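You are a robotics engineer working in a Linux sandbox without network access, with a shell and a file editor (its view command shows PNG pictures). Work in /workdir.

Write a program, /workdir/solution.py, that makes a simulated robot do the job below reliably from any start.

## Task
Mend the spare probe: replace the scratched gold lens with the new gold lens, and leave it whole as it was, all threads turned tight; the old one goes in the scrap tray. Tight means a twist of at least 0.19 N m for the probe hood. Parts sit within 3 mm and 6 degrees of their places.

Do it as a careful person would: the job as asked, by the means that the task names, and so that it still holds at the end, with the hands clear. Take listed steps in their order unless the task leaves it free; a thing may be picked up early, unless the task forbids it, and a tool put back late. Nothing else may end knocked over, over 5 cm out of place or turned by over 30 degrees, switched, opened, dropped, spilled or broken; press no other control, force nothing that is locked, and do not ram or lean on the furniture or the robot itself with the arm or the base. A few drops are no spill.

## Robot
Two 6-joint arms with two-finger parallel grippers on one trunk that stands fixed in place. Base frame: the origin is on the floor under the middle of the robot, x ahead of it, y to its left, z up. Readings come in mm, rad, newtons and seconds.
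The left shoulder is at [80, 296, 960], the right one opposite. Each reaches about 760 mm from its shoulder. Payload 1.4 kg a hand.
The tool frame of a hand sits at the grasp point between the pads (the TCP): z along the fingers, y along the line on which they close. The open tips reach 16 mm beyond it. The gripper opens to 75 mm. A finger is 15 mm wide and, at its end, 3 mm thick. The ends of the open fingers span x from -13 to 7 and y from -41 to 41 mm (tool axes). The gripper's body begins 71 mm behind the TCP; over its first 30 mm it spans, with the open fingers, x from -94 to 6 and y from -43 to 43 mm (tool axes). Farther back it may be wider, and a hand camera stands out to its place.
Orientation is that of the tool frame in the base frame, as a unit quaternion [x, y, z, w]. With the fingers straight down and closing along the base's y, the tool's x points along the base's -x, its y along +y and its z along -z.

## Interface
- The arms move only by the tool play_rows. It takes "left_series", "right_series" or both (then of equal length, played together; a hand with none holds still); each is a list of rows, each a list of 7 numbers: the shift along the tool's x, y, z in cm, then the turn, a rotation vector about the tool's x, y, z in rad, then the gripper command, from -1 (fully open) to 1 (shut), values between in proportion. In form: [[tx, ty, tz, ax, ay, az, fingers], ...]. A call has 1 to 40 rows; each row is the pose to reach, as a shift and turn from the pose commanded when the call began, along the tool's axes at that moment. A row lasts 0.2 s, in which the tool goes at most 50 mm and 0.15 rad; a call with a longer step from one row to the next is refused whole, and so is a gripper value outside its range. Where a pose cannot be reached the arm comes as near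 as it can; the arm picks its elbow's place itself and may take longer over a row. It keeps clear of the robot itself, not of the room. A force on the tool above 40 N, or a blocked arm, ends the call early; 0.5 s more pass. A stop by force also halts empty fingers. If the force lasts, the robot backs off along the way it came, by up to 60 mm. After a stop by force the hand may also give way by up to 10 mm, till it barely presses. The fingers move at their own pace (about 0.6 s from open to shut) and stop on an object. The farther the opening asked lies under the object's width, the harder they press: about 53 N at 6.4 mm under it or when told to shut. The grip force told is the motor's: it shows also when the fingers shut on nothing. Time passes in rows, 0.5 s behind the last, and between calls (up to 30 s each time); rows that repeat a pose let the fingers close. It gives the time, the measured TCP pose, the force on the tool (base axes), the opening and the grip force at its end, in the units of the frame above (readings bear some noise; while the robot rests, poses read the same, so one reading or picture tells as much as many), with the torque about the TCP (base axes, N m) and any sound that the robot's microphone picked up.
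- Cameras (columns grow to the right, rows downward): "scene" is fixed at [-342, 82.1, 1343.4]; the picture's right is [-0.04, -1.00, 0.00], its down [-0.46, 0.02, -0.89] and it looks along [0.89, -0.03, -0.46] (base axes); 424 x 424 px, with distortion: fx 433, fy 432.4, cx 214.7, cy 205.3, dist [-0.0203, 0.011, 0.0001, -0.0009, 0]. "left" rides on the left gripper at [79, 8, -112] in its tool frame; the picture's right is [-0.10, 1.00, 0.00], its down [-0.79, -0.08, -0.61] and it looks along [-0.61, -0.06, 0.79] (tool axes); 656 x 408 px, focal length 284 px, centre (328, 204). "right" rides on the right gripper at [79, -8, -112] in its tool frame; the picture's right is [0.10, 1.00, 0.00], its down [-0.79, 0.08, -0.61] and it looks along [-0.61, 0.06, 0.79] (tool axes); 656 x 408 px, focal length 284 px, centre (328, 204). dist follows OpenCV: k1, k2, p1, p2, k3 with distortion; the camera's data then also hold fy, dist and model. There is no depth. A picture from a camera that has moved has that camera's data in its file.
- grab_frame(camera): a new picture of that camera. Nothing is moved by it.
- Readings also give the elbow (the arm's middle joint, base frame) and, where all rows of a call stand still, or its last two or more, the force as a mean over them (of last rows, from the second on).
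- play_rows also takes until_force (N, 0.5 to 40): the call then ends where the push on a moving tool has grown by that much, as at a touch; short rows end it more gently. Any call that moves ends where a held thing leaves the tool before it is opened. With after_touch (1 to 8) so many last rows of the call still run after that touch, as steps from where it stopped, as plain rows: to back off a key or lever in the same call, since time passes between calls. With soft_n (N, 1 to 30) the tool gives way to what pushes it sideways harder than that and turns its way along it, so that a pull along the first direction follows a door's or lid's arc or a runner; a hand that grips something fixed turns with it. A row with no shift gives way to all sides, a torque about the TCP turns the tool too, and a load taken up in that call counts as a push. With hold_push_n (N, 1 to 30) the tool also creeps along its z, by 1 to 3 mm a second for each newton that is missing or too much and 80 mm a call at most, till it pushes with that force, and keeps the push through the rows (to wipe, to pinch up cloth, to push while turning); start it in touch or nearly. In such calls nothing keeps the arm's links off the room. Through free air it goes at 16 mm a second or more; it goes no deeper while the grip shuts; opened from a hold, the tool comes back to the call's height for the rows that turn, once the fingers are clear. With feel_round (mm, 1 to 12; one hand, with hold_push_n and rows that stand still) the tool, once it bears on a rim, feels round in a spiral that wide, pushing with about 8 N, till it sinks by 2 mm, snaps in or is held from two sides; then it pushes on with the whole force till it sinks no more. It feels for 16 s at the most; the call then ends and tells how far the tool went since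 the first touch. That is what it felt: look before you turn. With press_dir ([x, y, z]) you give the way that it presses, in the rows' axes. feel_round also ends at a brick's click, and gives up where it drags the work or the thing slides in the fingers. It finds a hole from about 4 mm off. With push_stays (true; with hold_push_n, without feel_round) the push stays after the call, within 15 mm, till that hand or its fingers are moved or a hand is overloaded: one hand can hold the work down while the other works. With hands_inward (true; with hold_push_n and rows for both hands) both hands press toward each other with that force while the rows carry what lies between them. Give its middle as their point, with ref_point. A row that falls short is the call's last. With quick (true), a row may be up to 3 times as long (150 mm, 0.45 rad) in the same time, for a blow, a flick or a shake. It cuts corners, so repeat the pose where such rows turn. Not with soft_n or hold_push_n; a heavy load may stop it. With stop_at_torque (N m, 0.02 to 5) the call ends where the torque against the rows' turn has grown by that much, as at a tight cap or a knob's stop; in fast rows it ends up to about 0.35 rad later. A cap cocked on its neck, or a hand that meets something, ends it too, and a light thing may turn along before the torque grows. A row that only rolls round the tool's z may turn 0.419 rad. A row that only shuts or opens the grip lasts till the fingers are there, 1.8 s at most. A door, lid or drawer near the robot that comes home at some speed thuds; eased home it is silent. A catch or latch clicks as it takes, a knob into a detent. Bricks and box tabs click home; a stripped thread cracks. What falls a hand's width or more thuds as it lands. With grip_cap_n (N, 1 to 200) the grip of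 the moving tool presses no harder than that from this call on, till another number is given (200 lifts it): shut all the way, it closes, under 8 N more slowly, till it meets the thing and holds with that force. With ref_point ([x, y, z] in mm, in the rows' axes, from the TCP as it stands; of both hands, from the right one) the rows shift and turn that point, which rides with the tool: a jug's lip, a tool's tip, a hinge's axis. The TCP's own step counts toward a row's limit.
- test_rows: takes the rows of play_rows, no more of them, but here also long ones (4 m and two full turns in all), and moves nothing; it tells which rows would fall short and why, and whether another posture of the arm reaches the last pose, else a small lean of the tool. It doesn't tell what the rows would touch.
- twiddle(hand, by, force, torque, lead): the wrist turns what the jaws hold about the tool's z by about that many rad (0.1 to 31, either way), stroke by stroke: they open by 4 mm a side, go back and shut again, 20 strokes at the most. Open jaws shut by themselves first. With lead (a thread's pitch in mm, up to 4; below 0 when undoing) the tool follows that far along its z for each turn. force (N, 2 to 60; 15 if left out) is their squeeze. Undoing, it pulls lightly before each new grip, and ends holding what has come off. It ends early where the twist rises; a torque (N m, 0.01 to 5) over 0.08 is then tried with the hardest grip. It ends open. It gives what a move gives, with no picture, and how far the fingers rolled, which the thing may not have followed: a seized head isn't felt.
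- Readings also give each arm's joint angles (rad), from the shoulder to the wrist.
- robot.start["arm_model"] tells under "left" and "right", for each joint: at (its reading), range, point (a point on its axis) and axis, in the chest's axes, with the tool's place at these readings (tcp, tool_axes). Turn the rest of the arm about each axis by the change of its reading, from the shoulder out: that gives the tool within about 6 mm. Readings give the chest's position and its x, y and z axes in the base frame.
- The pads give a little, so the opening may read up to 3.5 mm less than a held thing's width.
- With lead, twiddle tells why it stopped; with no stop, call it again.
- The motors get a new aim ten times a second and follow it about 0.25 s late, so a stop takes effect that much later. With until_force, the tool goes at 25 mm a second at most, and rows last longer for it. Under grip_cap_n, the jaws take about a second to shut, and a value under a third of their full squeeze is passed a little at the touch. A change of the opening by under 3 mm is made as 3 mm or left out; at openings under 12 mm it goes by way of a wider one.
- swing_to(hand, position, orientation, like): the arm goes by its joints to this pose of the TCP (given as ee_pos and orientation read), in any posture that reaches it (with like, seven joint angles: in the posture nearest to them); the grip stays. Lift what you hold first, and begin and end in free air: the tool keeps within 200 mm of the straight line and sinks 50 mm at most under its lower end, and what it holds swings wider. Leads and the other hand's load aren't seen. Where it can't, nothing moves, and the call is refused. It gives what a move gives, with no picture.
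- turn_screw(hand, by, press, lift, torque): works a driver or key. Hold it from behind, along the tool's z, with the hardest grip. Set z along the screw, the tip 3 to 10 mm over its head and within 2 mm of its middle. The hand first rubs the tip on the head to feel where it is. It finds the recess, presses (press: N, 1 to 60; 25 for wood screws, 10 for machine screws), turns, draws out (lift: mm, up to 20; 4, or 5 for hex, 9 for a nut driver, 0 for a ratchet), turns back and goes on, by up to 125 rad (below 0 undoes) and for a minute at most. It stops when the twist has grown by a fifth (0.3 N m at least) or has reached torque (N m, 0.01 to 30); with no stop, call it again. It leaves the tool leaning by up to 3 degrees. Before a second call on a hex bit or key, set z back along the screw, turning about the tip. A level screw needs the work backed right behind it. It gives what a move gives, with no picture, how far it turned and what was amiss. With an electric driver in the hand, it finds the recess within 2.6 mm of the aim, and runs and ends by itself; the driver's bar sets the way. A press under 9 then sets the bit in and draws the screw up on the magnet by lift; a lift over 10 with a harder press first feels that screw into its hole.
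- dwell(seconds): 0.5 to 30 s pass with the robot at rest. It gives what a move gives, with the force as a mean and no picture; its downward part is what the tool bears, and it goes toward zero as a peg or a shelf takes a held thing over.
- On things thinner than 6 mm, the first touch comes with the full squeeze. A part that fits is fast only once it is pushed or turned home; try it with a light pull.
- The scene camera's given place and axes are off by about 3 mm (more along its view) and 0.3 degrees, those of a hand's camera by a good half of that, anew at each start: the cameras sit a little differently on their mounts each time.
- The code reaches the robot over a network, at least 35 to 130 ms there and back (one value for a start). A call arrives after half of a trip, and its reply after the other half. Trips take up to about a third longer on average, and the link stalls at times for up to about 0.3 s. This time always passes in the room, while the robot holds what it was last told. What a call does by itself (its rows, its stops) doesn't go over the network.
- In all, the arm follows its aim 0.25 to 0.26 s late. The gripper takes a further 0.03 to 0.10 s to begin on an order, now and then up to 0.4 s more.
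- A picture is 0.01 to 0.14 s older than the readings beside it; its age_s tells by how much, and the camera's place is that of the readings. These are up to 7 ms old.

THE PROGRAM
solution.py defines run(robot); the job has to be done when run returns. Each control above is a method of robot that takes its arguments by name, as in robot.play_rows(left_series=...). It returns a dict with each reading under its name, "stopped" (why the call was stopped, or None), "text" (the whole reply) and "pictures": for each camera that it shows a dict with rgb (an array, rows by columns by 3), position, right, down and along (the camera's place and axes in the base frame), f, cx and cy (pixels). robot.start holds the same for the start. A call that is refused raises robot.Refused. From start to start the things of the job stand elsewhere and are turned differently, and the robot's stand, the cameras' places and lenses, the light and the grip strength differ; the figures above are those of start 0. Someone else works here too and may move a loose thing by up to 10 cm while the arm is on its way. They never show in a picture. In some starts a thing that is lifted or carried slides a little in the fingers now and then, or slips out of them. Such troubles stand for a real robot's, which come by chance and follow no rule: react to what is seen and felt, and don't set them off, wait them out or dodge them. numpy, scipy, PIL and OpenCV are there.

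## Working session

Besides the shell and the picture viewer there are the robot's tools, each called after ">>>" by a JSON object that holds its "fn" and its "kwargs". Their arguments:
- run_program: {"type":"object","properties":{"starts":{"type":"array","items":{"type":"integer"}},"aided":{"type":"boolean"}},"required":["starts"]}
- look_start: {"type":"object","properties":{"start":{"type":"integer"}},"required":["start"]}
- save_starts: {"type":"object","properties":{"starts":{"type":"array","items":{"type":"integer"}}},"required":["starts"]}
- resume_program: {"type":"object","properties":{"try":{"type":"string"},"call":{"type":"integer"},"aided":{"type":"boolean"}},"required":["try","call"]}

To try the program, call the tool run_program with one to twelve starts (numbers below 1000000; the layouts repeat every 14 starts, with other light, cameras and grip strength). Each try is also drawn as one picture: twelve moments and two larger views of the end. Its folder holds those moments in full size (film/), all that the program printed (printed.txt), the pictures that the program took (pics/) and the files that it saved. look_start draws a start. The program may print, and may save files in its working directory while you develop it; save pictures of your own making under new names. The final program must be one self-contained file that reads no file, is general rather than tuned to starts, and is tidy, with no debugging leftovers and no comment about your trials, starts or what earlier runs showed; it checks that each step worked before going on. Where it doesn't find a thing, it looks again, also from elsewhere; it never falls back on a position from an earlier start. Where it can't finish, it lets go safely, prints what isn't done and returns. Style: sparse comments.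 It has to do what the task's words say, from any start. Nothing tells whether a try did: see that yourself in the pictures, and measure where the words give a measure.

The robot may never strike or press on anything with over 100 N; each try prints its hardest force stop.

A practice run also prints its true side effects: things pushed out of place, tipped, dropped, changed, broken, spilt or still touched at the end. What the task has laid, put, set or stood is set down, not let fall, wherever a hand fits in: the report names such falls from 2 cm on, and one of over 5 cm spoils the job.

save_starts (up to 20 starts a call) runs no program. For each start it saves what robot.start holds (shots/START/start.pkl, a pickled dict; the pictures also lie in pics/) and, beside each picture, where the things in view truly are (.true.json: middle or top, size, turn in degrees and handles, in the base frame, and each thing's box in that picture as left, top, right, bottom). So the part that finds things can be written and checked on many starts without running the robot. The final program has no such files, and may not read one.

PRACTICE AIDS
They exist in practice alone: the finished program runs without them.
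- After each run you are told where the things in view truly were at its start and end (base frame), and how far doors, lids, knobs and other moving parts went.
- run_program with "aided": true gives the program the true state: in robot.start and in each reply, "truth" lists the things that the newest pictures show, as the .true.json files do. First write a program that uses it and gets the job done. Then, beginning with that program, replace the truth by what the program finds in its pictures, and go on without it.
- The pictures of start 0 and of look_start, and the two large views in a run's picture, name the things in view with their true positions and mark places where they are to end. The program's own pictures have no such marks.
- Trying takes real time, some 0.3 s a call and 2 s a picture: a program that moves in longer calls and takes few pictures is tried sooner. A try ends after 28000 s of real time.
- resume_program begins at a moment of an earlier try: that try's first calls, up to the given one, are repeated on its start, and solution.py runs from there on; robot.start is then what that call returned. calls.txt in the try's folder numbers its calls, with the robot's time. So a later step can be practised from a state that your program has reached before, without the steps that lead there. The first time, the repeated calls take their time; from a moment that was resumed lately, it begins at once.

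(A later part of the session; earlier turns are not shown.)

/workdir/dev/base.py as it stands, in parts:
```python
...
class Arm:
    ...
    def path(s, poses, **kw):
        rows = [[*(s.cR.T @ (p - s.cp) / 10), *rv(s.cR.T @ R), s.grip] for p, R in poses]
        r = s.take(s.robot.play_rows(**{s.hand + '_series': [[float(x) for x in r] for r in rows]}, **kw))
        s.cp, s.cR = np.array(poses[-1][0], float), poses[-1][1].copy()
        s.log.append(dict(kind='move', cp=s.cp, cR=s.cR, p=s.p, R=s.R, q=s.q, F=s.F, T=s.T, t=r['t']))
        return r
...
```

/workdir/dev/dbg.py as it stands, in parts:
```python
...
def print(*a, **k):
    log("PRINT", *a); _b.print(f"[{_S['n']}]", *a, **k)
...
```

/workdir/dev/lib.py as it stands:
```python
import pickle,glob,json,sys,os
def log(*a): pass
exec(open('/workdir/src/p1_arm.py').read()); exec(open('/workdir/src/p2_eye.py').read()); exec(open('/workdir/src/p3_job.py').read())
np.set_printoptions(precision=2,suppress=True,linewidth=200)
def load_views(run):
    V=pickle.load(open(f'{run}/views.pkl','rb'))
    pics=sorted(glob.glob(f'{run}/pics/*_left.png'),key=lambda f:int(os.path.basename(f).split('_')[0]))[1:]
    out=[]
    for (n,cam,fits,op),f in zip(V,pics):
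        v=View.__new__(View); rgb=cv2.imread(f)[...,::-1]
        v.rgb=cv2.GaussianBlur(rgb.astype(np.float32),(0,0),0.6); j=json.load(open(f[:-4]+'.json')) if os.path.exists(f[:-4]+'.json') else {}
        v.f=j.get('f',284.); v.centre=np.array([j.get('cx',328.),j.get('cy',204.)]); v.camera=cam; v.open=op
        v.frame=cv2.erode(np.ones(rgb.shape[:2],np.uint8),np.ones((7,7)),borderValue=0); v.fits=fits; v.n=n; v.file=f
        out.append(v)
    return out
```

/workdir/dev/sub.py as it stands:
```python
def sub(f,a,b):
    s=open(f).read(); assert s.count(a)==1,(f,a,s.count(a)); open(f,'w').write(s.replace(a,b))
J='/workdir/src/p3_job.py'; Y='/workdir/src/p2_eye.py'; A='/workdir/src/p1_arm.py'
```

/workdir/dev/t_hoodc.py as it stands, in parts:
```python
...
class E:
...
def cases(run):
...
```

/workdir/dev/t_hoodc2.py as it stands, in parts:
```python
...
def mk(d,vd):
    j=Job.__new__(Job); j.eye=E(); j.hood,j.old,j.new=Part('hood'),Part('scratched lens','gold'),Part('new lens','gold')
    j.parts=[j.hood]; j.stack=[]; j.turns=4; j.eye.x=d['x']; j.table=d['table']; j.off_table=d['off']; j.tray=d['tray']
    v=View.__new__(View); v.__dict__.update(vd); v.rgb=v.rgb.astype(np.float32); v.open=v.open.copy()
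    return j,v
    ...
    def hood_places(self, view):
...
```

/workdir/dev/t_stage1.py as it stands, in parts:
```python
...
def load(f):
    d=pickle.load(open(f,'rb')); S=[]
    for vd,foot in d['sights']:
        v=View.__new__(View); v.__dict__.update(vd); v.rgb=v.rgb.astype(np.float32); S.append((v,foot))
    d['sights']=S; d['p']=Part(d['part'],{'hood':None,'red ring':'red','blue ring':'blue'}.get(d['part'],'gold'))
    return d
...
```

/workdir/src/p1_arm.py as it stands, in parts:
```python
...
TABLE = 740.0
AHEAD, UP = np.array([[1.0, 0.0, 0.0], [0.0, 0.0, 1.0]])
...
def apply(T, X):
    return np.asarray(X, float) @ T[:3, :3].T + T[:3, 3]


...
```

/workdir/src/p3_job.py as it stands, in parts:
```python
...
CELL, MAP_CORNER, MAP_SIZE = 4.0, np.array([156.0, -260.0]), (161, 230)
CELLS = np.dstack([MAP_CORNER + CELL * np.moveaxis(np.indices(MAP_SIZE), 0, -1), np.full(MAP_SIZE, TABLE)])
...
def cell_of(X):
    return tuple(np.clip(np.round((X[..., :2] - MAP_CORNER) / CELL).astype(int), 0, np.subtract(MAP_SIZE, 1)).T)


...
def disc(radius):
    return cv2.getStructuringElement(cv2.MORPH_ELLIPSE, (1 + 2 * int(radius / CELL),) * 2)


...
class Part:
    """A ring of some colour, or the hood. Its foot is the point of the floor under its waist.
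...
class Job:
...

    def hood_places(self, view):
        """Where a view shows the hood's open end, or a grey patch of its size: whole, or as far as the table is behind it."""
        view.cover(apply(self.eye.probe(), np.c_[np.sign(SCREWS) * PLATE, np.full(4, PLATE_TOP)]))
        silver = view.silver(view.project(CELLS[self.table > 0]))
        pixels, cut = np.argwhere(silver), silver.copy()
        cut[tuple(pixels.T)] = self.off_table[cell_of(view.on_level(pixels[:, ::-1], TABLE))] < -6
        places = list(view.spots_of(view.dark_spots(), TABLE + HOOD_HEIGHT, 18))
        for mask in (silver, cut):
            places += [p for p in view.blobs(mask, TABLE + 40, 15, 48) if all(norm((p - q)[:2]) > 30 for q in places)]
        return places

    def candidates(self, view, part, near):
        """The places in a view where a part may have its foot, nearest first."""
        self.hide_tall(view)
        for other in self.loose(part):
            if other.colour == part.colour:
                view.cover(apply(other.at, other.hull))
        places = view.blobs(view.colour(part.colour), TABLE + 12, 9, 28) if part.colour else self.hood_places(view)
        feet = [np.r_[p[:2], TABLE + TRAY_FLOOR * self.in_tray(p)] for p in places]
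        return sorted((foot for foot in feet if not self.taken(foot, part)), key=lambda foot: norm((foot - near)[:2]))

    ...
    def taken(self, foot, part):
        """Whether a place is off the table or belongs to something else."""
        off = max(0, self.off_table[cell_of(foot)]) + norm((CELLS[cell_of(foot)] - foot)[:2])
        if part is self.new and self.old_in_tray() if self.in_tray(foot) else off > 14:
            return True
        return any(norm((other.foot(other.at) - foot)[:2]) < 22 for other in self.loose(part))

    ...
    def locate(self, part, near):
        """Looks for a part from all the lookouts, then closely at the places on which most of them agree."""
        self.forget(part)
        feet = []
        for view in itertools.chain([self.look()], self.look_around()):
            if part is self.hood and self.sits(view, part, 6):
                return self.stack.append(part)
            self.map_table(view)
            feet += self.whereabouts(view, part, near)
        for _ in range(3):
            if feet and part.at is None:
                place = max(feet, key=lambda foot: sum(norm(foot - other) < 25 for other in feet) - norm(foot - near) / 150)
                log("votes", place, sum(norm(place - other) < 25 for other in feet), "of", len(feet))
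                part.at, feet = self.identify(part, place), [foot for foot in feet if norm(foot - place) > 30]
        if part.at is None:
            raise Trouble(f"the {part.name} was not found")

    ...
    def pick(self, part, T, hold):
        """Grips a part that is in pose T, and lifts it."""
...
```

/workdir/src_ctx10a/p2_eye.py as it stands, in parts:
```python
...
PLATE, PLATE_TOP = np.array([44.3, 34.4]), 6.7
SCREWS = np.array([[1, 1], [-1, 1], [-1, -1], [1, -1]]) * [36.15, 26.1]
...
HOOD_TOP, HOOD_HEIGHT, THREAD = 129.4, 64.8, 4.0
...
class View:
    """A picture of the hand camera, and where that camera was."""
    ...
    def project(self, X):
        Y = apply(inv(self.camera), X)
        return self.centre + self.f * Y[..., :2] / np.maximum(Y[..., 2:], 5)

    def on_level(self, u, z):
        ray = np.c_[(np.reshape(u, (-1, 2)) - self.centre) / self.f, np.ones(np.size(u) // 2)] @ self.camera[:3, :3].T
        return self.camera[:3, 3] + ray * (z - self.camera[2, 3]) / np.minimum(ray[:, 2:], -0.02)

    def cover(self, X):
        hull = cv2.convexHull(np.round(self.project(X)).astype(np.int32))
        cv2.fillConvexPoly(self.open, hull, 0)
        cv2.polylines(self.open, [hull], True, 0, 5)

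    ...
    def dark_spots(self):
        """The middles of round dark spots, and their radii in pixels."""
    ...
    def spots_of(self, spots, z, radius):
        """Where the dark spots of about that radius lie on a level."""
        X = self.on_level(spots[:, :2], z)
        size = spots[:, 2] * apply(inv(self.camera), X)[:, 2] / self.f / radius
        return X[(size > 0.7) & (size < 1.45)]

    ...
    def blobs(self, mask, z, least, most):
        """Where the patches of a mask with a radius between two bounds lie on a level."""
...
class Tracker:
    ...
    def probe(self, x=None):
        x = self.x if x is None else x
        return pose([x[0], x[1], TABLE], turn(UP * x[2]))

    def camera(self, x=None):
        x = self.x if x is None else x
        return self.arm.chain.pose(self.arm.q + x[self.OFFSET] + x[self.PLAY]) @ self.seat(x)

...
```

```bash
cd /workdir; cat > dev/t_dog.py <<'EOF'
exec(open('/workdir/dev/t_hoodc2.py').read().split("def variant")[0])
cv2.setNumThreads(1)
def old(self, view):
    return [(p,1.0,'o') for p in Job.hood_places(self,view)]
def dog(s1,s2,zz,bare=0):
  def f(self, view):
    view.cover(apply(self.eye.probe(), np.c_[np.sign(SCREWS) * PLATE, np.full(4, PLATE_TOP)]))
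    silver = view.silver(view.project(CELLS[self.table > 0]))
    u = view.project(CELLS + zz * UP)
    seen, grey = (view.pick(m, u).astype(np.float32) for m in (view.open, silver))
    places = [(p,1.0,'d') for p in view.spots_of(view.dark_spots(), TABLE + HOOD_HEIGHT, 18)]
    behind = self.off_table[cell_of(view.on_level(u, TABLE))].reshape(MAP_SIZE) < -6
    for mask,tag in ((grey,'s'), (grey * behind,'c')):
        near, wide = (cv2.GaussianBlur(mask, (0, 0), s) / (cv2.GaussianBlur(seen, (0, 0), s) + 0.01) for s in (s1, s2))
        d = (near - wide) * seen
        peaks = (d > 0.2) & (d == cv2.dilate(d, disc(30)))
        for p,val in zip(CELLS[peaks], d[peaks]): places.append((p,val,tag))
    return places
  return f
R={}
for key,f in (('old',old),('3.5,9,25',dog(3.5,9,25)),('3.5,9,32',dog(3.5,9,32)),('4,11,30',dog(4,11,30))):
    out=[]
    for name,d,vd,h,z in D:
        j,v=mk(d,vd); c=[]
        for p,val,tag in f(j,v):
            foot=np.r_[p[:2],TABLE]
            if j.taken(foot,j.hood) or norm(p[:2]-j.eye.x[:2])>340: continue
            c.append((foot,val,tag,j.table[cell_of(foot)]))
        out.append((name,v.n,h,z,c,d['x']))
    R[key]=out
pickle.dump(R,open('/tmp/dog.pkl','wb'))
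EOF
time python3 dev/t_dog.py; ls /tmp/ids/*.s1 | wc -l
```

```text
34
real	1m6.862s
user	0m43.200s
sys	0m4.327s
```

```bash
cd /workdir; cat > dev/t_dog2.py <<'EOF'
import pickle,collections,numpy as np
from numpy.linalg import norm
R=pickle.load(open('/tmp/dog.pkl','rb'))
def ev(out,thr,bonus=0,show=False):
    C=collections.Counter(); runs=collections.defaultdict(list); H={}
    for name,n,h,z,c,x in out:
        if z<700: continue
        kept=[]
        for foot,val,tag,bare in sorted(c,key=lambda c:('dsco'.index(c[2]),-c[1])):
            if val>=thr and all(norm(foot-k[0])>30 for k in kept): kept.append((foot,val,tag,bare))
        key=(name,tuple(np.round(h/20)))
        runs[key]+=kept; H[key]=h,x
        for foot,val,tag,bare in kept: C['T' if norm(foot[:2]-h)<40 else 'F']+=1
    ranks=[]
    for key,feet in runs.items():
        h,x=H[key]; r=None
        for k in range(9):
            if not feet: break
            place=max(feet,key=lambda f:sum(norm(f[0]-o[0])<25 for o in feet)+bonus*f[3]-norm(f[0][:2]-x[:2])/150)[0]
            if norm(place[:2]-h)<40: r=k; break
            feet=[f for f in feet if norm(f[0]-place)>30]
        ranks.append(r)
        if show and r!=0: print('   ',key[0],h,r,sum(o[0]==key[0] for o in out))
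    print(thr,bonus,dict(C),collections.Counter(ranks))
for key,out in R.items():
    print(key)
    for thr in ((0.3,0.34,0.38,0.42,0.46) if key!='old' else (0,)):
        for b in (0,1): ev(out,thr,b)
ev(R['old'],0,0,True); ev(R['3.5,9,25'],.38,0,True)
EOF
python3 dev/t_dog2.py
```

```text
old
0 0 {'F': 200, 'T': 244} Counter({0: 42, None: 3})
0 1 {'F': 200, 'T': 244} Counter({0: 42, None: 3})
3.5,9,25
0.3 0 {'F': 430, 'T': 250} Counter({0: 43, None: 2})
0.3 1 {'F': 430, 'T': 250} Counter({0: 43, None: 2})
0.34 0 {'F': 279, 'T': 248} Counter({0: 43, None: 2})
0.34 1 {'F': 279, 'T': 248} Counter({0: 43, None: 2})
0.38 0 {'F': 188, 'T': 243} Counter({0: 43, None: 2})
0.38 1 {'F': 188, 'T': 243} Counter({0: 42, None: 2, 1: 1})
0.42 0 {'F': 121, 'T': 232} Counter({0: 39, None: 4, 1: 2})
0.42 1 {'F': 121, 'T': 232} Counter({0: 39, None: 4, 1: 2})
0.46 0 {'F': 102, 'T': 227} Counter({0: 36, None: 7, 1: 2})
0.46 1 {'F': 102, 'T': 227} Counter({0: 36, None: 7, 1: 2})
3.5,9,32
0.3 0 {'F': 463, 'T': 251} Counter({0: 43, None: 2})
0.3 1 {'F': 463, 'T': 251} Counter({0: 43, None: 2})
0.34 0 {'F': 292, 'T': 249} Counter({0: 43, None: 2})
0.34 1 {'F': 292, 'T': 249} Counter({0: 43, None: 2})
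0.38 0 {'F': 192, 'T': 239} Counter({0: 40, 1: 3, None: 2})
0.38 1 {'F': 192, 'T': 239} Counter({0: 40, 1: 3, None: 2})
0.42 0 {'F': 122, 'T': 233} Counter({0: 39, None: 4, 1: 2})
0.42 1 {'F': 122, 'T': 233} Counter({0: 39, None: 4, 1: 2})
0.46 0 {'F': 103, 'T': 224} Counter({0: 35, None: 7, 1: 3})
0.46 1 {'F': 103, 'T': 224} Counter({0: 35, None: 7, 1: 3})
4,11,30
0.3 0 {'F': 509, 'T': 249} Counter({0: 42, None: 2, 1: 1})
0.3 1 {'F': 509, 'T': 249} Counter({0: 42, None: 2, 1: 1})
0.34 0 {'F': 345, 'T': 246} Counter({0: 42, None: 2, 1: 1})
0.34 1 {'F': 345, 'T': 246} Counter({0: 42, None: 2, 1: 1})
0.38 0 {'F': 238, 'T': 238} Counter({0: 40, None: 2, 1: 2, 2: 1})
0.38 1 {'F': 238, 'T': 238} Counter({0: 40, None: 2, 1: 2, 3: 1})
0.42 0 {'F': 162, 'T': 230} Counter({0: 37, None: 5, 1: 3})
0.42 1 {'F': 162, 'T': 230} Counter({0: 37, None: 5, 1: 3})
0.46 0 {'F': 117, 'T': 217} Counter({0: 35, None: 7, 1: 2, 2: 1})
0.46 1 {'F': 117, 'T': 217} Counter({0: 35, None: 7, 1: 2, 2: 1})
    038_start246 [267.1 544. ] None 14
    041_start256 [401.1  48.8] None 14
    050_start320 [586.2 145.6] None 4
0 0 {'F': 200, 'T': 244} Counter({0: 42, None: 3})
    038_start246 [267.1 544. ] None 14
    041_start256 [401.1  48.8] None 14
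0.38 0 {'F': 188, 'T': 243} Counter({0: 43, None: 2})
```

```bash
cd /workdir; cat > /tmp/q.py <<'EOF'
import pickle,collections,numpy as np
from numpy.linalg import norm
np.set_printoptions(precision=0,suppress=True)
R=pickle.load(open('/tmp/dog.pkl','rb'))
print(sorted({o[0] for o in R['old']}))
for key in ('old','3.5,9,25'):
  print(key)
  for name,n,h,z,c,x in R[key]:
    if name in('052_start360','050_start320','041_start256'): print(name,n,h,z,[(f[:2],round(float(v),2),t) for f,v,t,b in c if v>.3])
EOF
python3 /tmp/q.py | sed 's/array//g'; grep -n "locate\|votes\|DROP" runs/052_start360/log.txt
```

```text
['038_start237', '038_start238', '038_start239', '038_start241', '038_start244', '038_start246', '039_start239', '039_start240', '039_start242', '039_start243', '039_start244', '039_start245', '039_start247', '040_start242', '040_start247', '040_start248', '040_start250', '040_start251', '040_start252', '041_start250', '041_start251', '041_start253', '041_start254', '041_start255', '041_start256', '042_start261', '042_start265', '042_start267', '049_start320', '049_start321', '049_start322', '049_start323', '049_start324', '050_start320', '050_start321', '050_start322', '050_start328', '050_start329', '050_start330', '050_start331', '050_start332', '051_start343']
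old
041_start256 129 [536. 284.] 762.0 [(([536., 280.]), 1.0, 'o'), (([566., 372.]), 1.0, 'o')]
041_start256 134 [536. 284.] 762.0 [(([530., 282.]), 1.0, 'o'), (([689., 267.]), 1.0, 'o')]
041_start256 136 [536. 284.] 762.0 [(([533., 277.]), 1.0, 'o')]
041_start256 138 [536. 284.] 762.0 [(([540., 288.]), 1.0, 'o')]
041_start256 161 [376.  42.] 762.0 []
041_start256 164 [376.  42.] 762.0 [(([453., 158.]), 1.0, 'o'), (([627., 248.]), 1.0, 'o')]
041_start256 166 [376.  42.] 762.0 [(([350.,  40.]), 1.0, 'o')]
041_start256 168 [376.  42.] 762.0 []
041_start256 171 [376.  42.] 762.0 []
041_start256 174 [376.  42.] 762.0 []
041_start256 176 [376.  42.] 762.0 [(([451., 437.]), 1.0, 'o'), (([366.,  40.]), 1.0, 'o')]
041_start256 178 [376.  42.] 762.0 []
041_start256 249 [401.  49.] 762.0 []
041_start256 252 [401.  49.] 762.0 []
050_start320 135 [586. 146.] 761.0 []
050_start320 139 [586. 146.] 761.0 []
050_start320 142 [586. 146.] 761.0 []
050_start320 144 [586. 146.] 761.0 [(([475., 113.]), 1.0, 'o')]
3.5,9,25
041_start256 129 [536. 284.] 762.0 [(([536., 284.]), 0.54, 's')]
041_start256 134 [536. 284.] 762.0 [(([540., 280.]), 0.52, 's')]
041_start256 136 [536. 284.] 762.0 [(([516., 436.]), 0.32, 's'), (([536., 288.]), 0.54, 's'), (([572., 376.]), 0.35, 's')]
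041_start256 138 [536. 284.] 762.0 [(([360.,  28.]), 0.37, 's'), (([536., 280.]), 0.51, 's'), (([796., 112.]), 0.5, 's')]
041_start256 161 [376.  42.] 762.0 [(([ 556., -128.]), 0.37, 's')]
041_start256 164 [376.  42.] 762.0 [(([453., 158.]), 1.0, 'd'), (([664., 256.]), 0.51, 's')]
041_start256 166 [376.  42.] 762.0 []
041_start256 168 [376.  42.] 762.0 [(([512., 404.]), 0.31, 's')]
041_start256 171 [376.  42.] 762.0 [(([376.,  40.]), 0.4, 's'), (([444., 520.]), 0.32, 's')]
041_start256 174 [376.  42.] 762.0 [(([380.,  44.]), 0.43, 's'), (([748.,  72.]), 0.36, 's'), (([796., 112.]), 0.31, 's')]
041_start256 176 [376.  42.] 762.0 [(([451., 437.]), 1.0, 'd'), (([380.,  44.]), 0.54, 's')]
041_start256 178 [376.  42.] 762.0 [(([372.,  32.]), 0.45, 's')]
041_start256 249 [401.  49.] 762.0 [(([612., -88.]), 0.39, 's')]
041_start256 252 [401.  49.] 762.0 [(([628., 296.]), 0.38, 's')]
050_start320 135 [586. 146.] 761.0 [(([592., 140.]), 0.34, 's')]
050_start320 139 [586. 146.] 761.0 [(([592., 136.]), 0.46, 's'), (([652., 108.]), 0.39, 's')]
050_start320 142 [586. 146.] 761.0 [(([588., 140.]), 0.33, 's')]
050_start320 144 [586. 146.] 761.0 [(([475., 113.]), 1.0, 'd'), (([592., 136.]), 0.38, 's'), (([600., -84.]), 0.3, 's'), (([660., -24.]), 0.34, 's')]
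40:[ 127  285.9] DROP hood [-57.1  64.6 217.3]
43:[ 131  292.5] >> locate hood [400.  188.4 935.3]
90:[ 153  330.4] votes [457.7 403.  740. ] 1 of 9
106:[ 160  350.0] votes [620.7 140.4 740. ] 1 of 8
112:[ 163  367.1] votes [221.2 343.3 740. ] 1 of 7
129:[ 173  399.8] >> locate hood [227.2 343.8 886.2]
175:[ 195  438.2] votes [219.6 343.  740. ] 2 of 11
190:[ 202  455.5] votes [458.1 402.6 740. ] 2 of 9
221:[ 222  512.0] >> locate hood [433.3 450.6 771.2]
267:[ 244  551.0] votes [460.2 407.3 740. ] 1 of 7
283:[ 251  570.6] votes [396.2 603.7 740. ] 1 of 6
294:[ 258  596.1] votes [493.5 641.6 740. ] 1 of 5
304:[ 268  616.3] >> locate hood [499.  600.  880.4]
351:[ 290  657.0] votes [460.  407.1 740. ] 3 of 11
367:[ 297  676.8] votes [532.8 525.3 740. ] 1 of 8
377:[ 302  688.5] votes [433.9 432.1 740. ] 1 of 7
393:[ 312  707.6] >> locate hood [410.6 471.3 839.2]
439:[ 334  746.9] votes [476. 412. 740.] 3 of 12
454:[ 341  766.6] votes [531.7 523.8 740. ] 1 of 9
464:[ 346  786.4] votes [276.2 346.9 740. ] 1 of 8
535:[ 481 1008.8] DROP blue ring [  0.6   4.4 140.9]
538:[ 485 1015.4] >> locate blue ring [458.3 128.2 887.9]
565:[ 507 1053.0] votes [462.1 122.  826.7] 10 of 10
647:[ 687 1326.8] DROP blue ring [ -44.2 -133.4   62.6]
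650:[ 691 1333.4] >> locate blue ring [414.3  -8.3 808. ]
686:[ 713 1373.4] votes [414.6  -8.6 740. ] 9 of 9
772:[ 889 1647.9] DROP hood [ -6.2  13.4 218.7]
775:[ 893 1654.5] >> locate hood [450.3 137.  935.4]
822:[ 915 1693.1] votes [471.6 397.8 740. ] 4 of 15
834:[ 922 1711.1] votes [508.5  69.3 740. ] 2 of 11
846:[ 933 1735.4] votes [337.3 339.7 740. ] 2 of 9
```

```bash
cd /workdir; cat > dev/t_dog.py <<'EOF'
exec(open('/workdir/dev/t_hoodc.py').read().split("if __name__")[0])
cv2.setNumThreads(1)
def old(self, view):
    return [(p,1.0,'o') for p in Job.hood_places(self,view)]
def dog(s1,s2,zz,bare=0):
  def f(self, view):
    view.cover(apply(self.eye.probe(), np.c_[np.sign(SCREWS) * PLATE, np.full(4, PLATE_TOP)]))
    silver = view.silver(view.project(CELLS[self.table > 0]))
    u = view.project(CELLS + zz * UP)
    seen, grey = (view.pick(m, u).astype(np.float32) for m in (view.open, silver))
    places = [(p,1.0,'d') for p in view.spots_of(view.dark_spots(), TABLE + HOOD_HEIGHT, 18)]
    behind = self.off_table[cell_of(view.on_level(u, TABLE))].reshape(MAP_SIZE) < -6
    for mask,tag in ((grey,'s'), (grey * behind,'c')):
        near, wide = (cv2.GaussianBlur(mask, (0, 0), s) / (cv2.GaussianBlur(seen, (0, 0), s) + 0.01) for s in (s1, s2))
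        d = (near - wide) * seen
        peaks = (d > 0.2) & (d == cv2.dilate(d, disc(30)))
        for p,val in zip(CELLS[peaks], d[peaks]): places.append((p,val,tag))
    return places
  return f
R=collections.defaultdict(list)
runs=[r for r in sorted(glob.glob('/workdir/runs/0*')) if os.path.exists(r+'/views.pkl') and r[14:17]>='051' and 'locate hood' in open(r+'/log.txt').read()]
for r in runs:
  L=open(r+'/log.txt').read().split('\n')
  marks=[(int(re.match(r'\[ *(\d+)',l)[1]),'locate' in l) for l in L if '>> locate' in l or '] votes' in l]
  for j,v,h,z in cases(r):
    last=[m for m in marks if m[0]<=v.n]
    if not last or not last[-1][1] and last[-1][0]<v.n: continue
    tour=[m for m in last if m[1]][-1][0]
    for key,f in (('old',old),('3.5,9,25',dog(3.5,9,25))):
        c=[]
        for p,val,tag in f(j,v):
            foot=np.r_[p[:2],TABLE]
            if j.taken(foot,j.hood) or norm(p[:2]-j.eye.x[:2])>340: continue
            c.append((foot,val,tag,j.table[cell_of(foot)]))
        R[key].append((r[14:]+f'_{tour}',v.n,h,z,c,j.eye.x))
pickle.dump(dict(R),open('/tmp/dog.pkl','wb'))
EOF
time python3 dev/t_dog.py; python3 dev/t_dog2.py; ls /tmp/ids/*.s1 | wc -l
```

```text
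old
0 0 {'F': 136, 'T': 86} Counter({0: 10, None: 3, 2: 2, 6: 1})
0 1 {'F': 136, 'T': 86} Counter({0: 10, None: 3, 3: 1, 6: 1, 1: 1})
3.5,9,25
0.3 0 {'F': 326, 'T': 92} Counter({0: 10, None: 3, 4: 2, 3: 1})
0.3 1 {'F': 326, 'T': 92} Counter({0: 10, None: 4, 4: 1, 3: 1})
0.34 0 {'F': 237, 'T': 91} Counter({0: 10, None: 3, 2: 3})
0.34 1 {'F': 237, 'T': 91} Counter({0: 10, None: 3, 3: 1, 6: 1, 1: 1})
0.38 0 {'F': 168, 'T': 87} Counter({0: 10, 2: 3, 8: 1, 7: 1, None: 1})
0.38 1 {'F': 168, 'T': 87} Counter({0: 9, 1: 2, 8: 2, 3: 1, None: 1, 4: 1})
0.42 0 {'F': 131, 'T': 80} Counter({0: 8, 1: 2, 6: 2, 2: 2, None: 1, 5: 1})
0.42 1 {'F': 131, 'T': 80} Counter({0: 9, 6: 3, None: 1, 2: 1, 3: 1, 1: 1})
0.46 0 {'F': 111, 'T': 76} Counter({0: 8, None: 2, 2: 2, 3: 1, 1: 1, 4: 1, 5: 1})
0.46 1 {'F': 111, 'T': 76} Counter({0: 8, None: 2, 4: 2, 2: 1, 5: 1, 3: 1, 1: 1})
    052_start360_131 [267.8 323.8] None 13
    052_start360_173 [267.8 323.8] 2 12
    052_start360_222 [267.8 323.8] None 13
    052_start360_268 [267.8 323.8] None 13
    052_start360_312 [267.8 323.8] 6 13
    052_start360_893 [334.8 338.8] 2 13
0 0 {'F': 136, 'T': 86} Counter({0: 10, None: 3, 2: 2, 6: 1})
    052_start360_131 [267.8 323.8] 8 13
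    052_start360_173 [267.8 323.8] 2 12
    052_start360_222 [267.8 323.8] 7 13
    052_start360_268 [267.8 323.8] None 13
    052_start360_312 [267.8 323.8] 2 13
    052_start360_893 [334.8 338.8] 2 13
0.38 0 {'F': 168, 'T': 87} Counter({0: 10, 2: 3, 8: 1, 7: 1, None: 1})
45
real	1m10.097s
user	0m44.205s
sys	0m1.087s
```

```bash
cd /workdir; cat > /tmp/e2.py <<'EOF'
exec(open('/workdir/dev/sub.py').read())
s=open(J).read()
a=s.index("        silver = view.silver(view.project(CELLS[self.table > 0]))\n        pixels"); b=s.index("    def candidates(")
s=s[:a]+'''        u, silver = view.project(CELLS + 25 * UP), view.silver(view.project(CELLS[self.table > 0]))
        seen, grey = (view.pick(mask, u).astype(np.float32) for mask in (view.open, silver))
        backed = self.off_table[cell_of(view.on_level(u, TABLE))].reshape(MAP_SIZE) < -6
        places = list(view.spots_of(view.dark_spots(), TABLE + HOOD_HEIGHT, 18))
        for mask in (grey, grey * backed):
            near, wide = (cv2.GaussianBlur(mask, (0, 0), s) / (cv2.GaussianBlur(seen, (0, 0), s) + 0.01) for s in (3.5, 9))
            contrast = (near - wide) * seen
            peaks = CELLS[(contrast > 0.36) & (contrast == cv2.dilate(contrast, disc(30)))]
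            places += [p for p in peaks if all(norm((p - q)[:2]) > 30 for q in places)]
        return places

'''+s[b:]
open(J,'w').write(s)
EOF
cat > /tmp/t3.py <<'EOF'
exec(open('/workdir/dev/t_hoodc2.py').read().split("def variant")[0])
cv2.setNumThreads(1)
ns={}; exec("def log(*a): pass\n"+"".join(open(f'/workdir/src_ctx10a/{f}.py').read() for f in('p1_arm','p2_eye','p3_job')),ns)
oldf=ns['Job'].hood_places
E_={k:[] for k in ('old','new')}
for name,d,vd,h,z in D:
    if z<700: continue
    for k,f in (('old',oldf),('new',Job.hood_places)):
        j,v=mk(d,vd)
        e=min([norm(p[:2]-h) for p in f(j,v)]+[99])
        E_[k].append((e,z,norm(v.camera[:3,3]-np.r_[h,z])))
for k,e in E_.items():
    e=np.array(e)
    for lab,m in (('lying',e[:,1]<768),('upright',e[:,1]>=768)):
        for l2,m2 in (('close',e[:,2]<330),('far',e[:,2]>=330)):
            x=e[m&m2,0]; print(k,lab,l2,len(x),'hits',(x<45).sum(),np.percentile(x[x<45],[50,80,95]))
EOF
python3 /tmp/e2.py; python3 /tmp/t3.py;  ls /tmp/ids/*.s1 | wc -l
```

```text
old lying close 171 hits 154 [ 6.5   9.57 14.75]
old lying far 41 hits 20 [ 5.76  9.4  19.5 ]
old upright close 52 hits 47 [ 6.17  9.66 16.94]
old upright far 21 hits 9 [ 4.18 11.06 14.22]
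new lying close 171 hits 158 [ 5.23  9.23 13.43]
new lying far 41 hits 27 [ 8.86 11.53 23.12]
new upright close 52 hits 47 [11.46 23.31 34.01]
new upright far 21 hits 8 [10.68 24.31 26.79]
52
```

```bash
cd /workdir; cat > /tmp/t3.py <<'EOF'
exec(open('/workdir/dev/t_hoodc2.py').read().split("def variant")[0])
cv2.setNumThreads(1)
def mkf(level,blobs,which):
  def f(self,view):
        view.cover(apply(self.eye.probe(), np.c_[np.sign(SCREWS) * PLATE, np.full(4, PLATE_TOP)]))
        u, silver = view.project(CELLS + level * UP), view.silver(view.project(CELLS[self.table > 0]))
        seen, grey = (view.pick(mask, u).astype(np.float32) for mask in (view.open, silver))
        backed = self.off_table[cell_of(view.on_level(u, TABLE))].reshape(MAP_SIZE) < -6
        places = list(view.spots_of(view.dark_spots(), TABLE + HOOD_HEIGHT, 18))
        if blobs: places += [p for p in view.blobs(silver, TABLE + 40, 15, 48) if all(norm((p - q)[:2]) > 30 for q in places)]
        for mask in [(grey, grey * backed)[k] for k in which]:
            near, wide = (cv2.GaussianBlur(mask, (0, 0), s) / (cv2.GaussianBlur(seen, (0, 0), s) + 0.01) for s in (3.5, 9))
            contrast = (near - wide) * seen
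            peaks = CELLS[(contrast > 0.36) & (contrast == cv2.dilate(contrast, disc(30)))]
            places += [p for p in peaks if all(norm((p - q)[:2]) > 30 for q in places)]
        return [p for p in places if norm(p[:2]-self.eye.x[:2])<340 and not self.taken(np.r_[p[:2],TABLE],self.hood)]
  return f
F={'A':mkf(25,1,(0,1)),'B':mkf(25,1,(1,)),'C33':mkf(33,0,(0,1)),'C38':mkf(38,0,(0,1)),'D33':mkf(33,0,(1,))}
E_={k:[] for k in F}
for name,d,vd,h,z in D:
    if z<700: continue
    for k,f in F.items():
        j,v=mk(d,vd); P=[norm(p[:2]-h) for p in f(j,v)]
        E_[k].append((min(P+[99]),z,norm(v.camera[:3,3]-np.r_[h,z]),sum(p>45 for p in P)))
for k,e in E_.items():
    e=np.array(e); print(k,'false',e[:,3].sum())
    for lab,m in (('lying',e[:,1]<768),('upright',e[:,1]>=768)):
        for l2,m2 in (('close',e[:,2]<330),('far',e[:,2]>=330)):
            x=e[m&m2,0]; print('  ',lab,l2,len(x),'hits',(x<45).sum(),np.percentile(x[x<45],[50,80,95]))
EOF
python3 /tmp/t3.py;  ls /tmp/ids/*.s1 | wc -l
```

```text
A false 307.0
   lying close 171 hits 158 [ 6.6   9.81 14.35]
   lying far 41 hits 21 [ 5.51  9.25 19.13]
   upright close 52 hits 46 [ 6.03  9.68 17.17]
   upright far 21 hits 9 [ 4.18 11.06 14.22]
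B false 194.0
   lying close 171 hits 154 [ 6.5   9.57 14.75]
   lying far 41 hits 20 [ 5.76  9.4  19.5 ]
   upright close 52 hits 46 [ 6.03  9.68 17.17]
   upright far 21 hits 9 [ 4.18 11.06 14.22]
C33 false 235.0
   lying close 171 hits 158 [3.26 4.64 7.66]
   lying far 41 hits 20 [ 4.68 14.89 19.27]
   upright close 52 hits 47 [ 8.2  17.16 26.84]
   upright far 21 hits 9 [ 8.73 17.85 30.49]
C38 false 245.0
   lying close 171 hits 158 [3.71 5.48 9.65]
   lying far 41 hits 20 [ 5.47 13.83 19.21]
   upright close 52 hits 45 [ 6.33 12.58 20.02]
   upright far 21 hits 8 [ 7.84 14.2  14.43]
D33 false 65.0
   lying close 171 hits 1 [18.42 18.42 18.42]
   lying far 41 hits 4 [32.73 33.38 33.65]
   upright close 52 hits 27 [30.81 38.67 41.31]
   upright far 21 hits 5 [ 1.8  33.89 39.95]
62
```

```bash
cd /workdir; python3 - <<'EOF'
s=open('/tmp/t3.py').read()
s=s.replace("""exec(open('/workdir/dev/t_hoodc2.py').read().split("def variant")[0])""","""exec(open('/workdir/dev/t_hoodc.py').read().split("if __name__")[0])
ns={}; exec("def log(*a): pass\\n"+"".join(open(f'/workdir/src_ctx10a/{f}.py').read() for f in('p1_arm','p2_eye','p3_job')),ns)
def oldf(self,view): return [p for p in ns['Job'].hood_places(self,view) if norm(p[:2]-self.eye.x[:2])<340 and not self.taken(np.r_[p[:2],TABLE],self.hood)]
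runs=[r for r in sorted(glob.glob('/workdir/runs/0*')) if os.path.exists(r+'/views.pkl') and r[14:17]>='038' and 'locate hood' in open(r+'/log.txt').read()]""")
s=s.replace("F={'A':mkf(25,1,(0,1)),'B':mkf(25,1,(1,)),'C33':mkf(33,0,(0,1)),'C38':mkf(38,0,(0,1)),'D33':mkf(33,0,(1,))}","F={'old':oldf,'C36':mkf(36,0,(0,1)),'C36r':mkf(36,0,(1,0)),'D36':mkf(36,0,(1,)),'E36':mkf(36,0,(0,))}")
s=s.replace("for name,d,vd,h,z in D:\n    if z<700: continue","for r in runs:\n  for j,v,h,z in itertools.islice(cases(r),16):\n    if z<700: continue")
s=s.replace("j,v=mk(d,vd); P","P")
open('dev/t_dog3.py','w').write(s)
EOF
rm /tmp/hoodc.pkl; time python3 dev/t_dog3.py;  ls /tmp/ids/*.s1 | wc -l
```

```text
old false 296.0
   lying close 194 hits 177 [ 6.76  9.73 14.97]
   lying far 79 hits 42 [ 5.44  9.08 18.91]
   upright close 70 hits 63 [ 7.26  9.91 13.86]
   upright far 53 hits 36 [ 8.38 12.22 18.98]
C36 false 401.0
   lying close 194 hits 176 [3.2  4.97 8.17]
   lying far 79 hits 41 [ 4.83 16.52 19.13]
   upright close 70 hits 62 [ 7.37 14.43 20.54]
   upright far 53 hits 35 [ 6.64 13.87 18.79]
C36r false 402.0
   lying close 194 hits 176 [3.64 5.51 9.31]
   lying far 79 hits 41 [ 4.56 16.52 20.55]
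   upright close 70 hits 62 [ 7.91 14.43 20.54]
   upright far 53 hits 35 [ 6.62 14.43 21.2 ]
D36 false 193.0
   lying close 194 hits 176 [3.64 5.51 9.31]
   lying far 79 hits 41 [ 4.56 16.52 20.55]
   upright close 70 hits 59 [ 8.2  14.74 20.67]
   upright far 53 hits 35 [ 6.62 15.12 26.08]
E36 false 332.0
   lying close 194 hits 175 [3.16 5.05 8.18]
   lying far 79 hits 40 [ 4.7  11.56 18.38]
   upright close 70 hits 58 [ 7.91 14.89 20.72]
   upright far 53 hits 35 [ 6.64 13.87 18.79]
90
real	3m21.513s
user	1m53.521s
sys	0m5.748s
```

```bash
cd /workdir; cat > dev/t_dog4.py <<'EOF'
exec(open('/workdir/dev/t_hoodc.py').read().split("if __name__")[0])
cv2.setNumThreads(1)
runs=[r for r in sorted(glob.glob('/workdir/runs/0*')) if os.path.exists(r+'/views.pkl') and r[14:17]>='038' and 'locate hood' in open(r+'/log.txt').read()]
out=[]
for r in runs:
  L=open(r+'/log.txt').read().split('\n')
  marks=[(int(re.match(r'\[ *(\d+)',l)[1]),'locate' in l) for l in L if '>> locate' in l or '] votes' in l]
  for j,v,h,z in itertools.islice(cases(r),16 if r[14:17]<'051' else 200):
    if z<700: continue
    last=[m for m in marks if m[0]<=v.n]
    if not last: continue
    tour=[m for m in last if m[1]][-1][0]
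    close=not last[-1][1] and last[-1][0]<v.n
    v.cover(apply(j.eye.probe(), np.c_[np.sign(SCREWS) * PLATE, np.full(4, PLATE_TOP)]))
    silver=v.silver(v.project(CELLS[j.table > 0]))
    out.append(dict(name=r[14:]+f'_{tour}',close=close,h=h,z=z,n=v.n,x=j.eye.x,tray=j.tray,off=j.off_table.astype(np.float16),cam=v.camera,f=v.f,c=v.centre,
        m=cv2.imencode('.png',(v.open+silver).astype(np.uint8))[1],dark=v.spots_of(v.dark_spots(), TABLE + HOOD_HEIGHT, 18)))
pickle.dump(out,open('/tmp/dog4.pkl','wb'))
EOF
cat > dev/t_dog5.py <<'EOF'
exec(open('/workdir/dev/t_hoodc.py').read().split("if __name__")[0])
cv2.setNumThreads(1)
D=pickle.load(open('/tmp/dog4.pkl','rb'))
def mk(d):
    j=Job.__new__(Job); j.eye=E(); j.hood,j.old,j.new=Part('hood'),Part('scratched lens','gold'),Part('new lens','gold')
    j.parts=[j.hood]; j.eye.x=d['x']; j.off_table=d['off'].astype(np.float32); j.tray=d['tray']
    v=View.__new__(View); v.camera,v.f,v.centre=d['cam'],d['f'],d['c']; m=cv2.imdecode(d['m'],0); v.open=(m>0).astype(np.uint8)
    return j,v,(m>1).astype(np.uint8)
def old(j,view,silver,d):
    pixels, cut = np.argwhere(silver), silver.copy()
    cut[tuple(pixels.T)] = j.off_table[cell_of(view.on_level(pixels[:, ::-1], TABLE))] < -6
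    places=list(d['dark'])
    for mask in (silver, cut):
        places += [p for p in view.blobs(mask, TABLE + 40, 15, 48) if all(norm((p - q)[:2]) > 30 for q in places)]
    return places
def dog(level=36,thr=.36,back=-6,nb=0,s=(3.5,9),dark=1):
  def f(j,view,silver,d):
    u=view.project(CELLS+level*UP)
    seen, grey = (view.pick(mask, u).astype(np.float32) for mask in (view.open, silver))
    backed = j.off_table[cell_of(view.on_level(u, TABLE))].reshape(MAP_SIZE) < back
    w=seen*np.maximum(backed,1-nb).astype(np.float32)
    near, wide = (cv2.GaussianBlur(grey*backed, (0, 0), k) / (cv2.GaussianBlur(w, (0, 0), k) + 0.01) for k in s)
    c=(near-wide)*seen*(backed if nb else 1)
    places=list(d['dark'])*dark
    return places+[p for p in CELLS[(c>thr)&(c==cv2.dilate(c,disc(30)))] if all(norm((p - q)[:2]) > 30 for q in places)]
  return f
def ev(label,f,show=False):
    E_=[]; tours=collections.defaultdict(list); H={}
    for d in D:
        j,v,s=mk(d); h=d['h']
        P=[np.r_[p[:2],TABLE] for p in f(j,v,s,d)]; P=[p for p in P if norm(p[:2]-j.eye.x[:2])<340 and not j.taken(p,j.hood)]
        e=[norm(p[:2]-h) for p in P]; E_.append((min(e+[99]),d['z'],sum(x>45 for x in e)))
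        if not d['close']: tours[d['name']]+=P; H[d['name']]=h,d['x']
    e=np.array(E_); ranks={}
    for key,feet in tours.items():
        h,x=H[key]; ranks[key]=-1
        for k in range(9):
            if not feet: break
            place=max(feet,key=lambda f:sum(norm(f-o)<25 for o in feet)-norm(f[:2]-x[:2])/150)
            if norm(place[:2]-h)<40: ranks[key]=k; break
            feet=[f for f in feet if norm(f-place)>30]
    r=[(int((e[m,0]<45).sum()),np.percentile(e[m,0][e[m,0]<45],[50,90]).round()) for m in (e[:,1]<768,e[:,1]>=768)]
    print(label,'false',int(e[:,2].sum()),r,sorted(collections.Counter(ranks.values()).items()))
    if show: print({k:v for k,v in ranks.items() if v})
if __name__=='__main__':
    ev('old',old,1)
    ev('dog',dog(),1)
    for k in (dict(thr=.32),dict(thr=.28),dict(back=0),dict(back=8),dict(nb=.5),dict(nb=1),dict(level=41),dict(level=30),dict(s=(4,11)),dict(dark=0)): ev(str(k),dog(**k))
EOF
time python3 dev/t_dog4.py; time python3 dev/t_dog5.py | sed 's/array//g';  ls /tmp/ids/*.s1 | wc -l
```

```text
old false 422 [(244, ([ 7., 14.])), (130, ([ 8., 18.]))] [(-1, 5), (0, 63), (2, 2), (6, 1)]
{'038_start246_139': -1, '041_start256_248': -1, '052_start360_131': -1, '052_start360_173': 2, '052_start360_222': -1, '052_start360_268': -1, '052_start360_312': 6, '052_start360_893': 2}
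dog false 325 [(250, ([4., 8.])), (125, ([ 7., 20.]))] [(-1, 3), (0, 62), (1, 1), (3, 3), (4, 1), (6, 1)]
{'038_start246_139': -1, '041_start256_248': -1, '051_start343_459': -1, '052_start360_131': 3, '052_start360_173': 1, '052_start360_222': 4, '052_start360_268': 6, '052_start360_312': 3, '052_start360_893': 3}
{'thr': 0.32} false 341 [(251, ([4., 8.])), (128, ([ 7., 19.]))] [(-1, 2), (0, 62), (1, 2), (3, 3), (4, 1), (6, 1)]
{'thr': 0.28} false 380 [(253, ([4., 9.])), (130, ([ 7., 19.]))] [(-1, 2), (0, 63), (1, 1), (3, 3), (4, 1), (6, 1)]
{'back': 0} false 330 [(251, ([4., 8.])), (126, ([ 7., 20.]))] [(-1, 3), (0, 62), (1, 1), (3, 3), (4, 1), (6, 1)]
{'back': 8} false 357 [(251, ([4., 8.])), (126, ([ 7., 20.]))] [(-1, 3), (0, 62), (1, 1), (3, 2), (4, 2), (7, 1)]
{'nb': 0.5} false 314 [(251, ([3., 8.])), (124, ([ 7., 19.]))] [(-1, 3), (0, 62), (1, 1), (3, 3), (4, 1), (6, 1)]
{'nb': 1} false 306 [(251, ([3., 9.])), (122, ([ 7., 19.]))] [(-1, 3), (0, 63), (2, 2), (3, 2), (5, 1)]
{'level': 41} false 316 [(250, ([ 5., 11.])), (125, ([ 7., 18.]))] [(-1, 3), (0, 61), (1, 2), (3, 3), (4, 1), (6, 1)]
{'level': 30} false 317 [(249, ([ 4., 10.])), (125, ([10., 23.]))] [(-1, 3), (0, 62), (1, 1), (3, 2), (4, 2), (6, 1)]
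{'s': (4, 11)} false 305 [(249, ([4., 8.])), (119, ([ 9., 19.]))] [(-1, 3), (0, 61), (1, 2), (3, 3), (4, 1), (5, 1)]
{'dark': 0} false 163 [(250, ([4., 8.])), (91, ([ 8., 18.]))] [(-1, 7), (0, 59), (1, 2), (2, 3)]
120
real	2m22.645s
user	1m15.131s
sys	0m2.614s

real	1m23.815s
user	1m2.167s
sys	0m0.847s
```

```bash
cd /workdir; cat > /tmp/e3.py <<'EOF'
exec(open('/workdir/dev/sub.py').read())
s=open(J).read()
a=s.index("    def hood_places(self, view):"); b=s.index("    def candidates(")
s=s[:a]+'''    def hood_places(self, view):
        """Where a view shows the hood's open end, or a grey patch of its size with the table behind it."""
        view.cover(apply(self.eye.probe(), np.c_[np.sign(SCREWS) * PLATE, np.full(4, PLATE_TOP)]))
        u, silver = view.project(CELLS + 36 * UP), view.silver(view.project(CELLS[self.table > 0]))
        backed = self.off_table[cell_of(view.on_level(u, TABLE))].reshape(MAP_SIZE) < -6
        seen, grey = np.float32(view.pick(view.open, u)), np.float32(view.pick(silver, u) * backed)
        near, wide = (cv2.GaussianBlur(grey, (0, 0), s) / (cv2.GaussianBlur(seen, (0, 0), s) + 0.01) for s in (3.5, 9))
        contrast = (near - wide) * seen
        ends = list(view.spots_of(view.dark_spots(), TABLE + HOOD_HEIGHT, 18))
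        peaks = CELLS[(contrast > 0.29) & (contrast == cv2.dilate(contrast, disc(30)))]
        places = ends + [p for p in peaks if all(norm((p - end)[:2]) > 30 for end in ends)]
        return [p for p in places if norm(p[:2] - self.eye.x[:2]) < 340]

'''+s[b:]
open(J,'w').write(s)
sub(J,"        for _ in range(3):\n            if feet and part.at is None:","        for _ in range(6):\n            if feet and part.at is None:")
EOF
python3 /tmp/e3.py; grep -n "blobs" src/*.py; sleep 420; ls /tmp/ids/*.s1 | wc -l
```

```text
src/p2_eye.py:252:    def blobs(self, mask, z, least, most):
src/p3_job.py:265:        places = view.blobs(view.colour(part.colour), TABLE + 12, 9, 28) if part.colour else self.hood_places(view)
192
```

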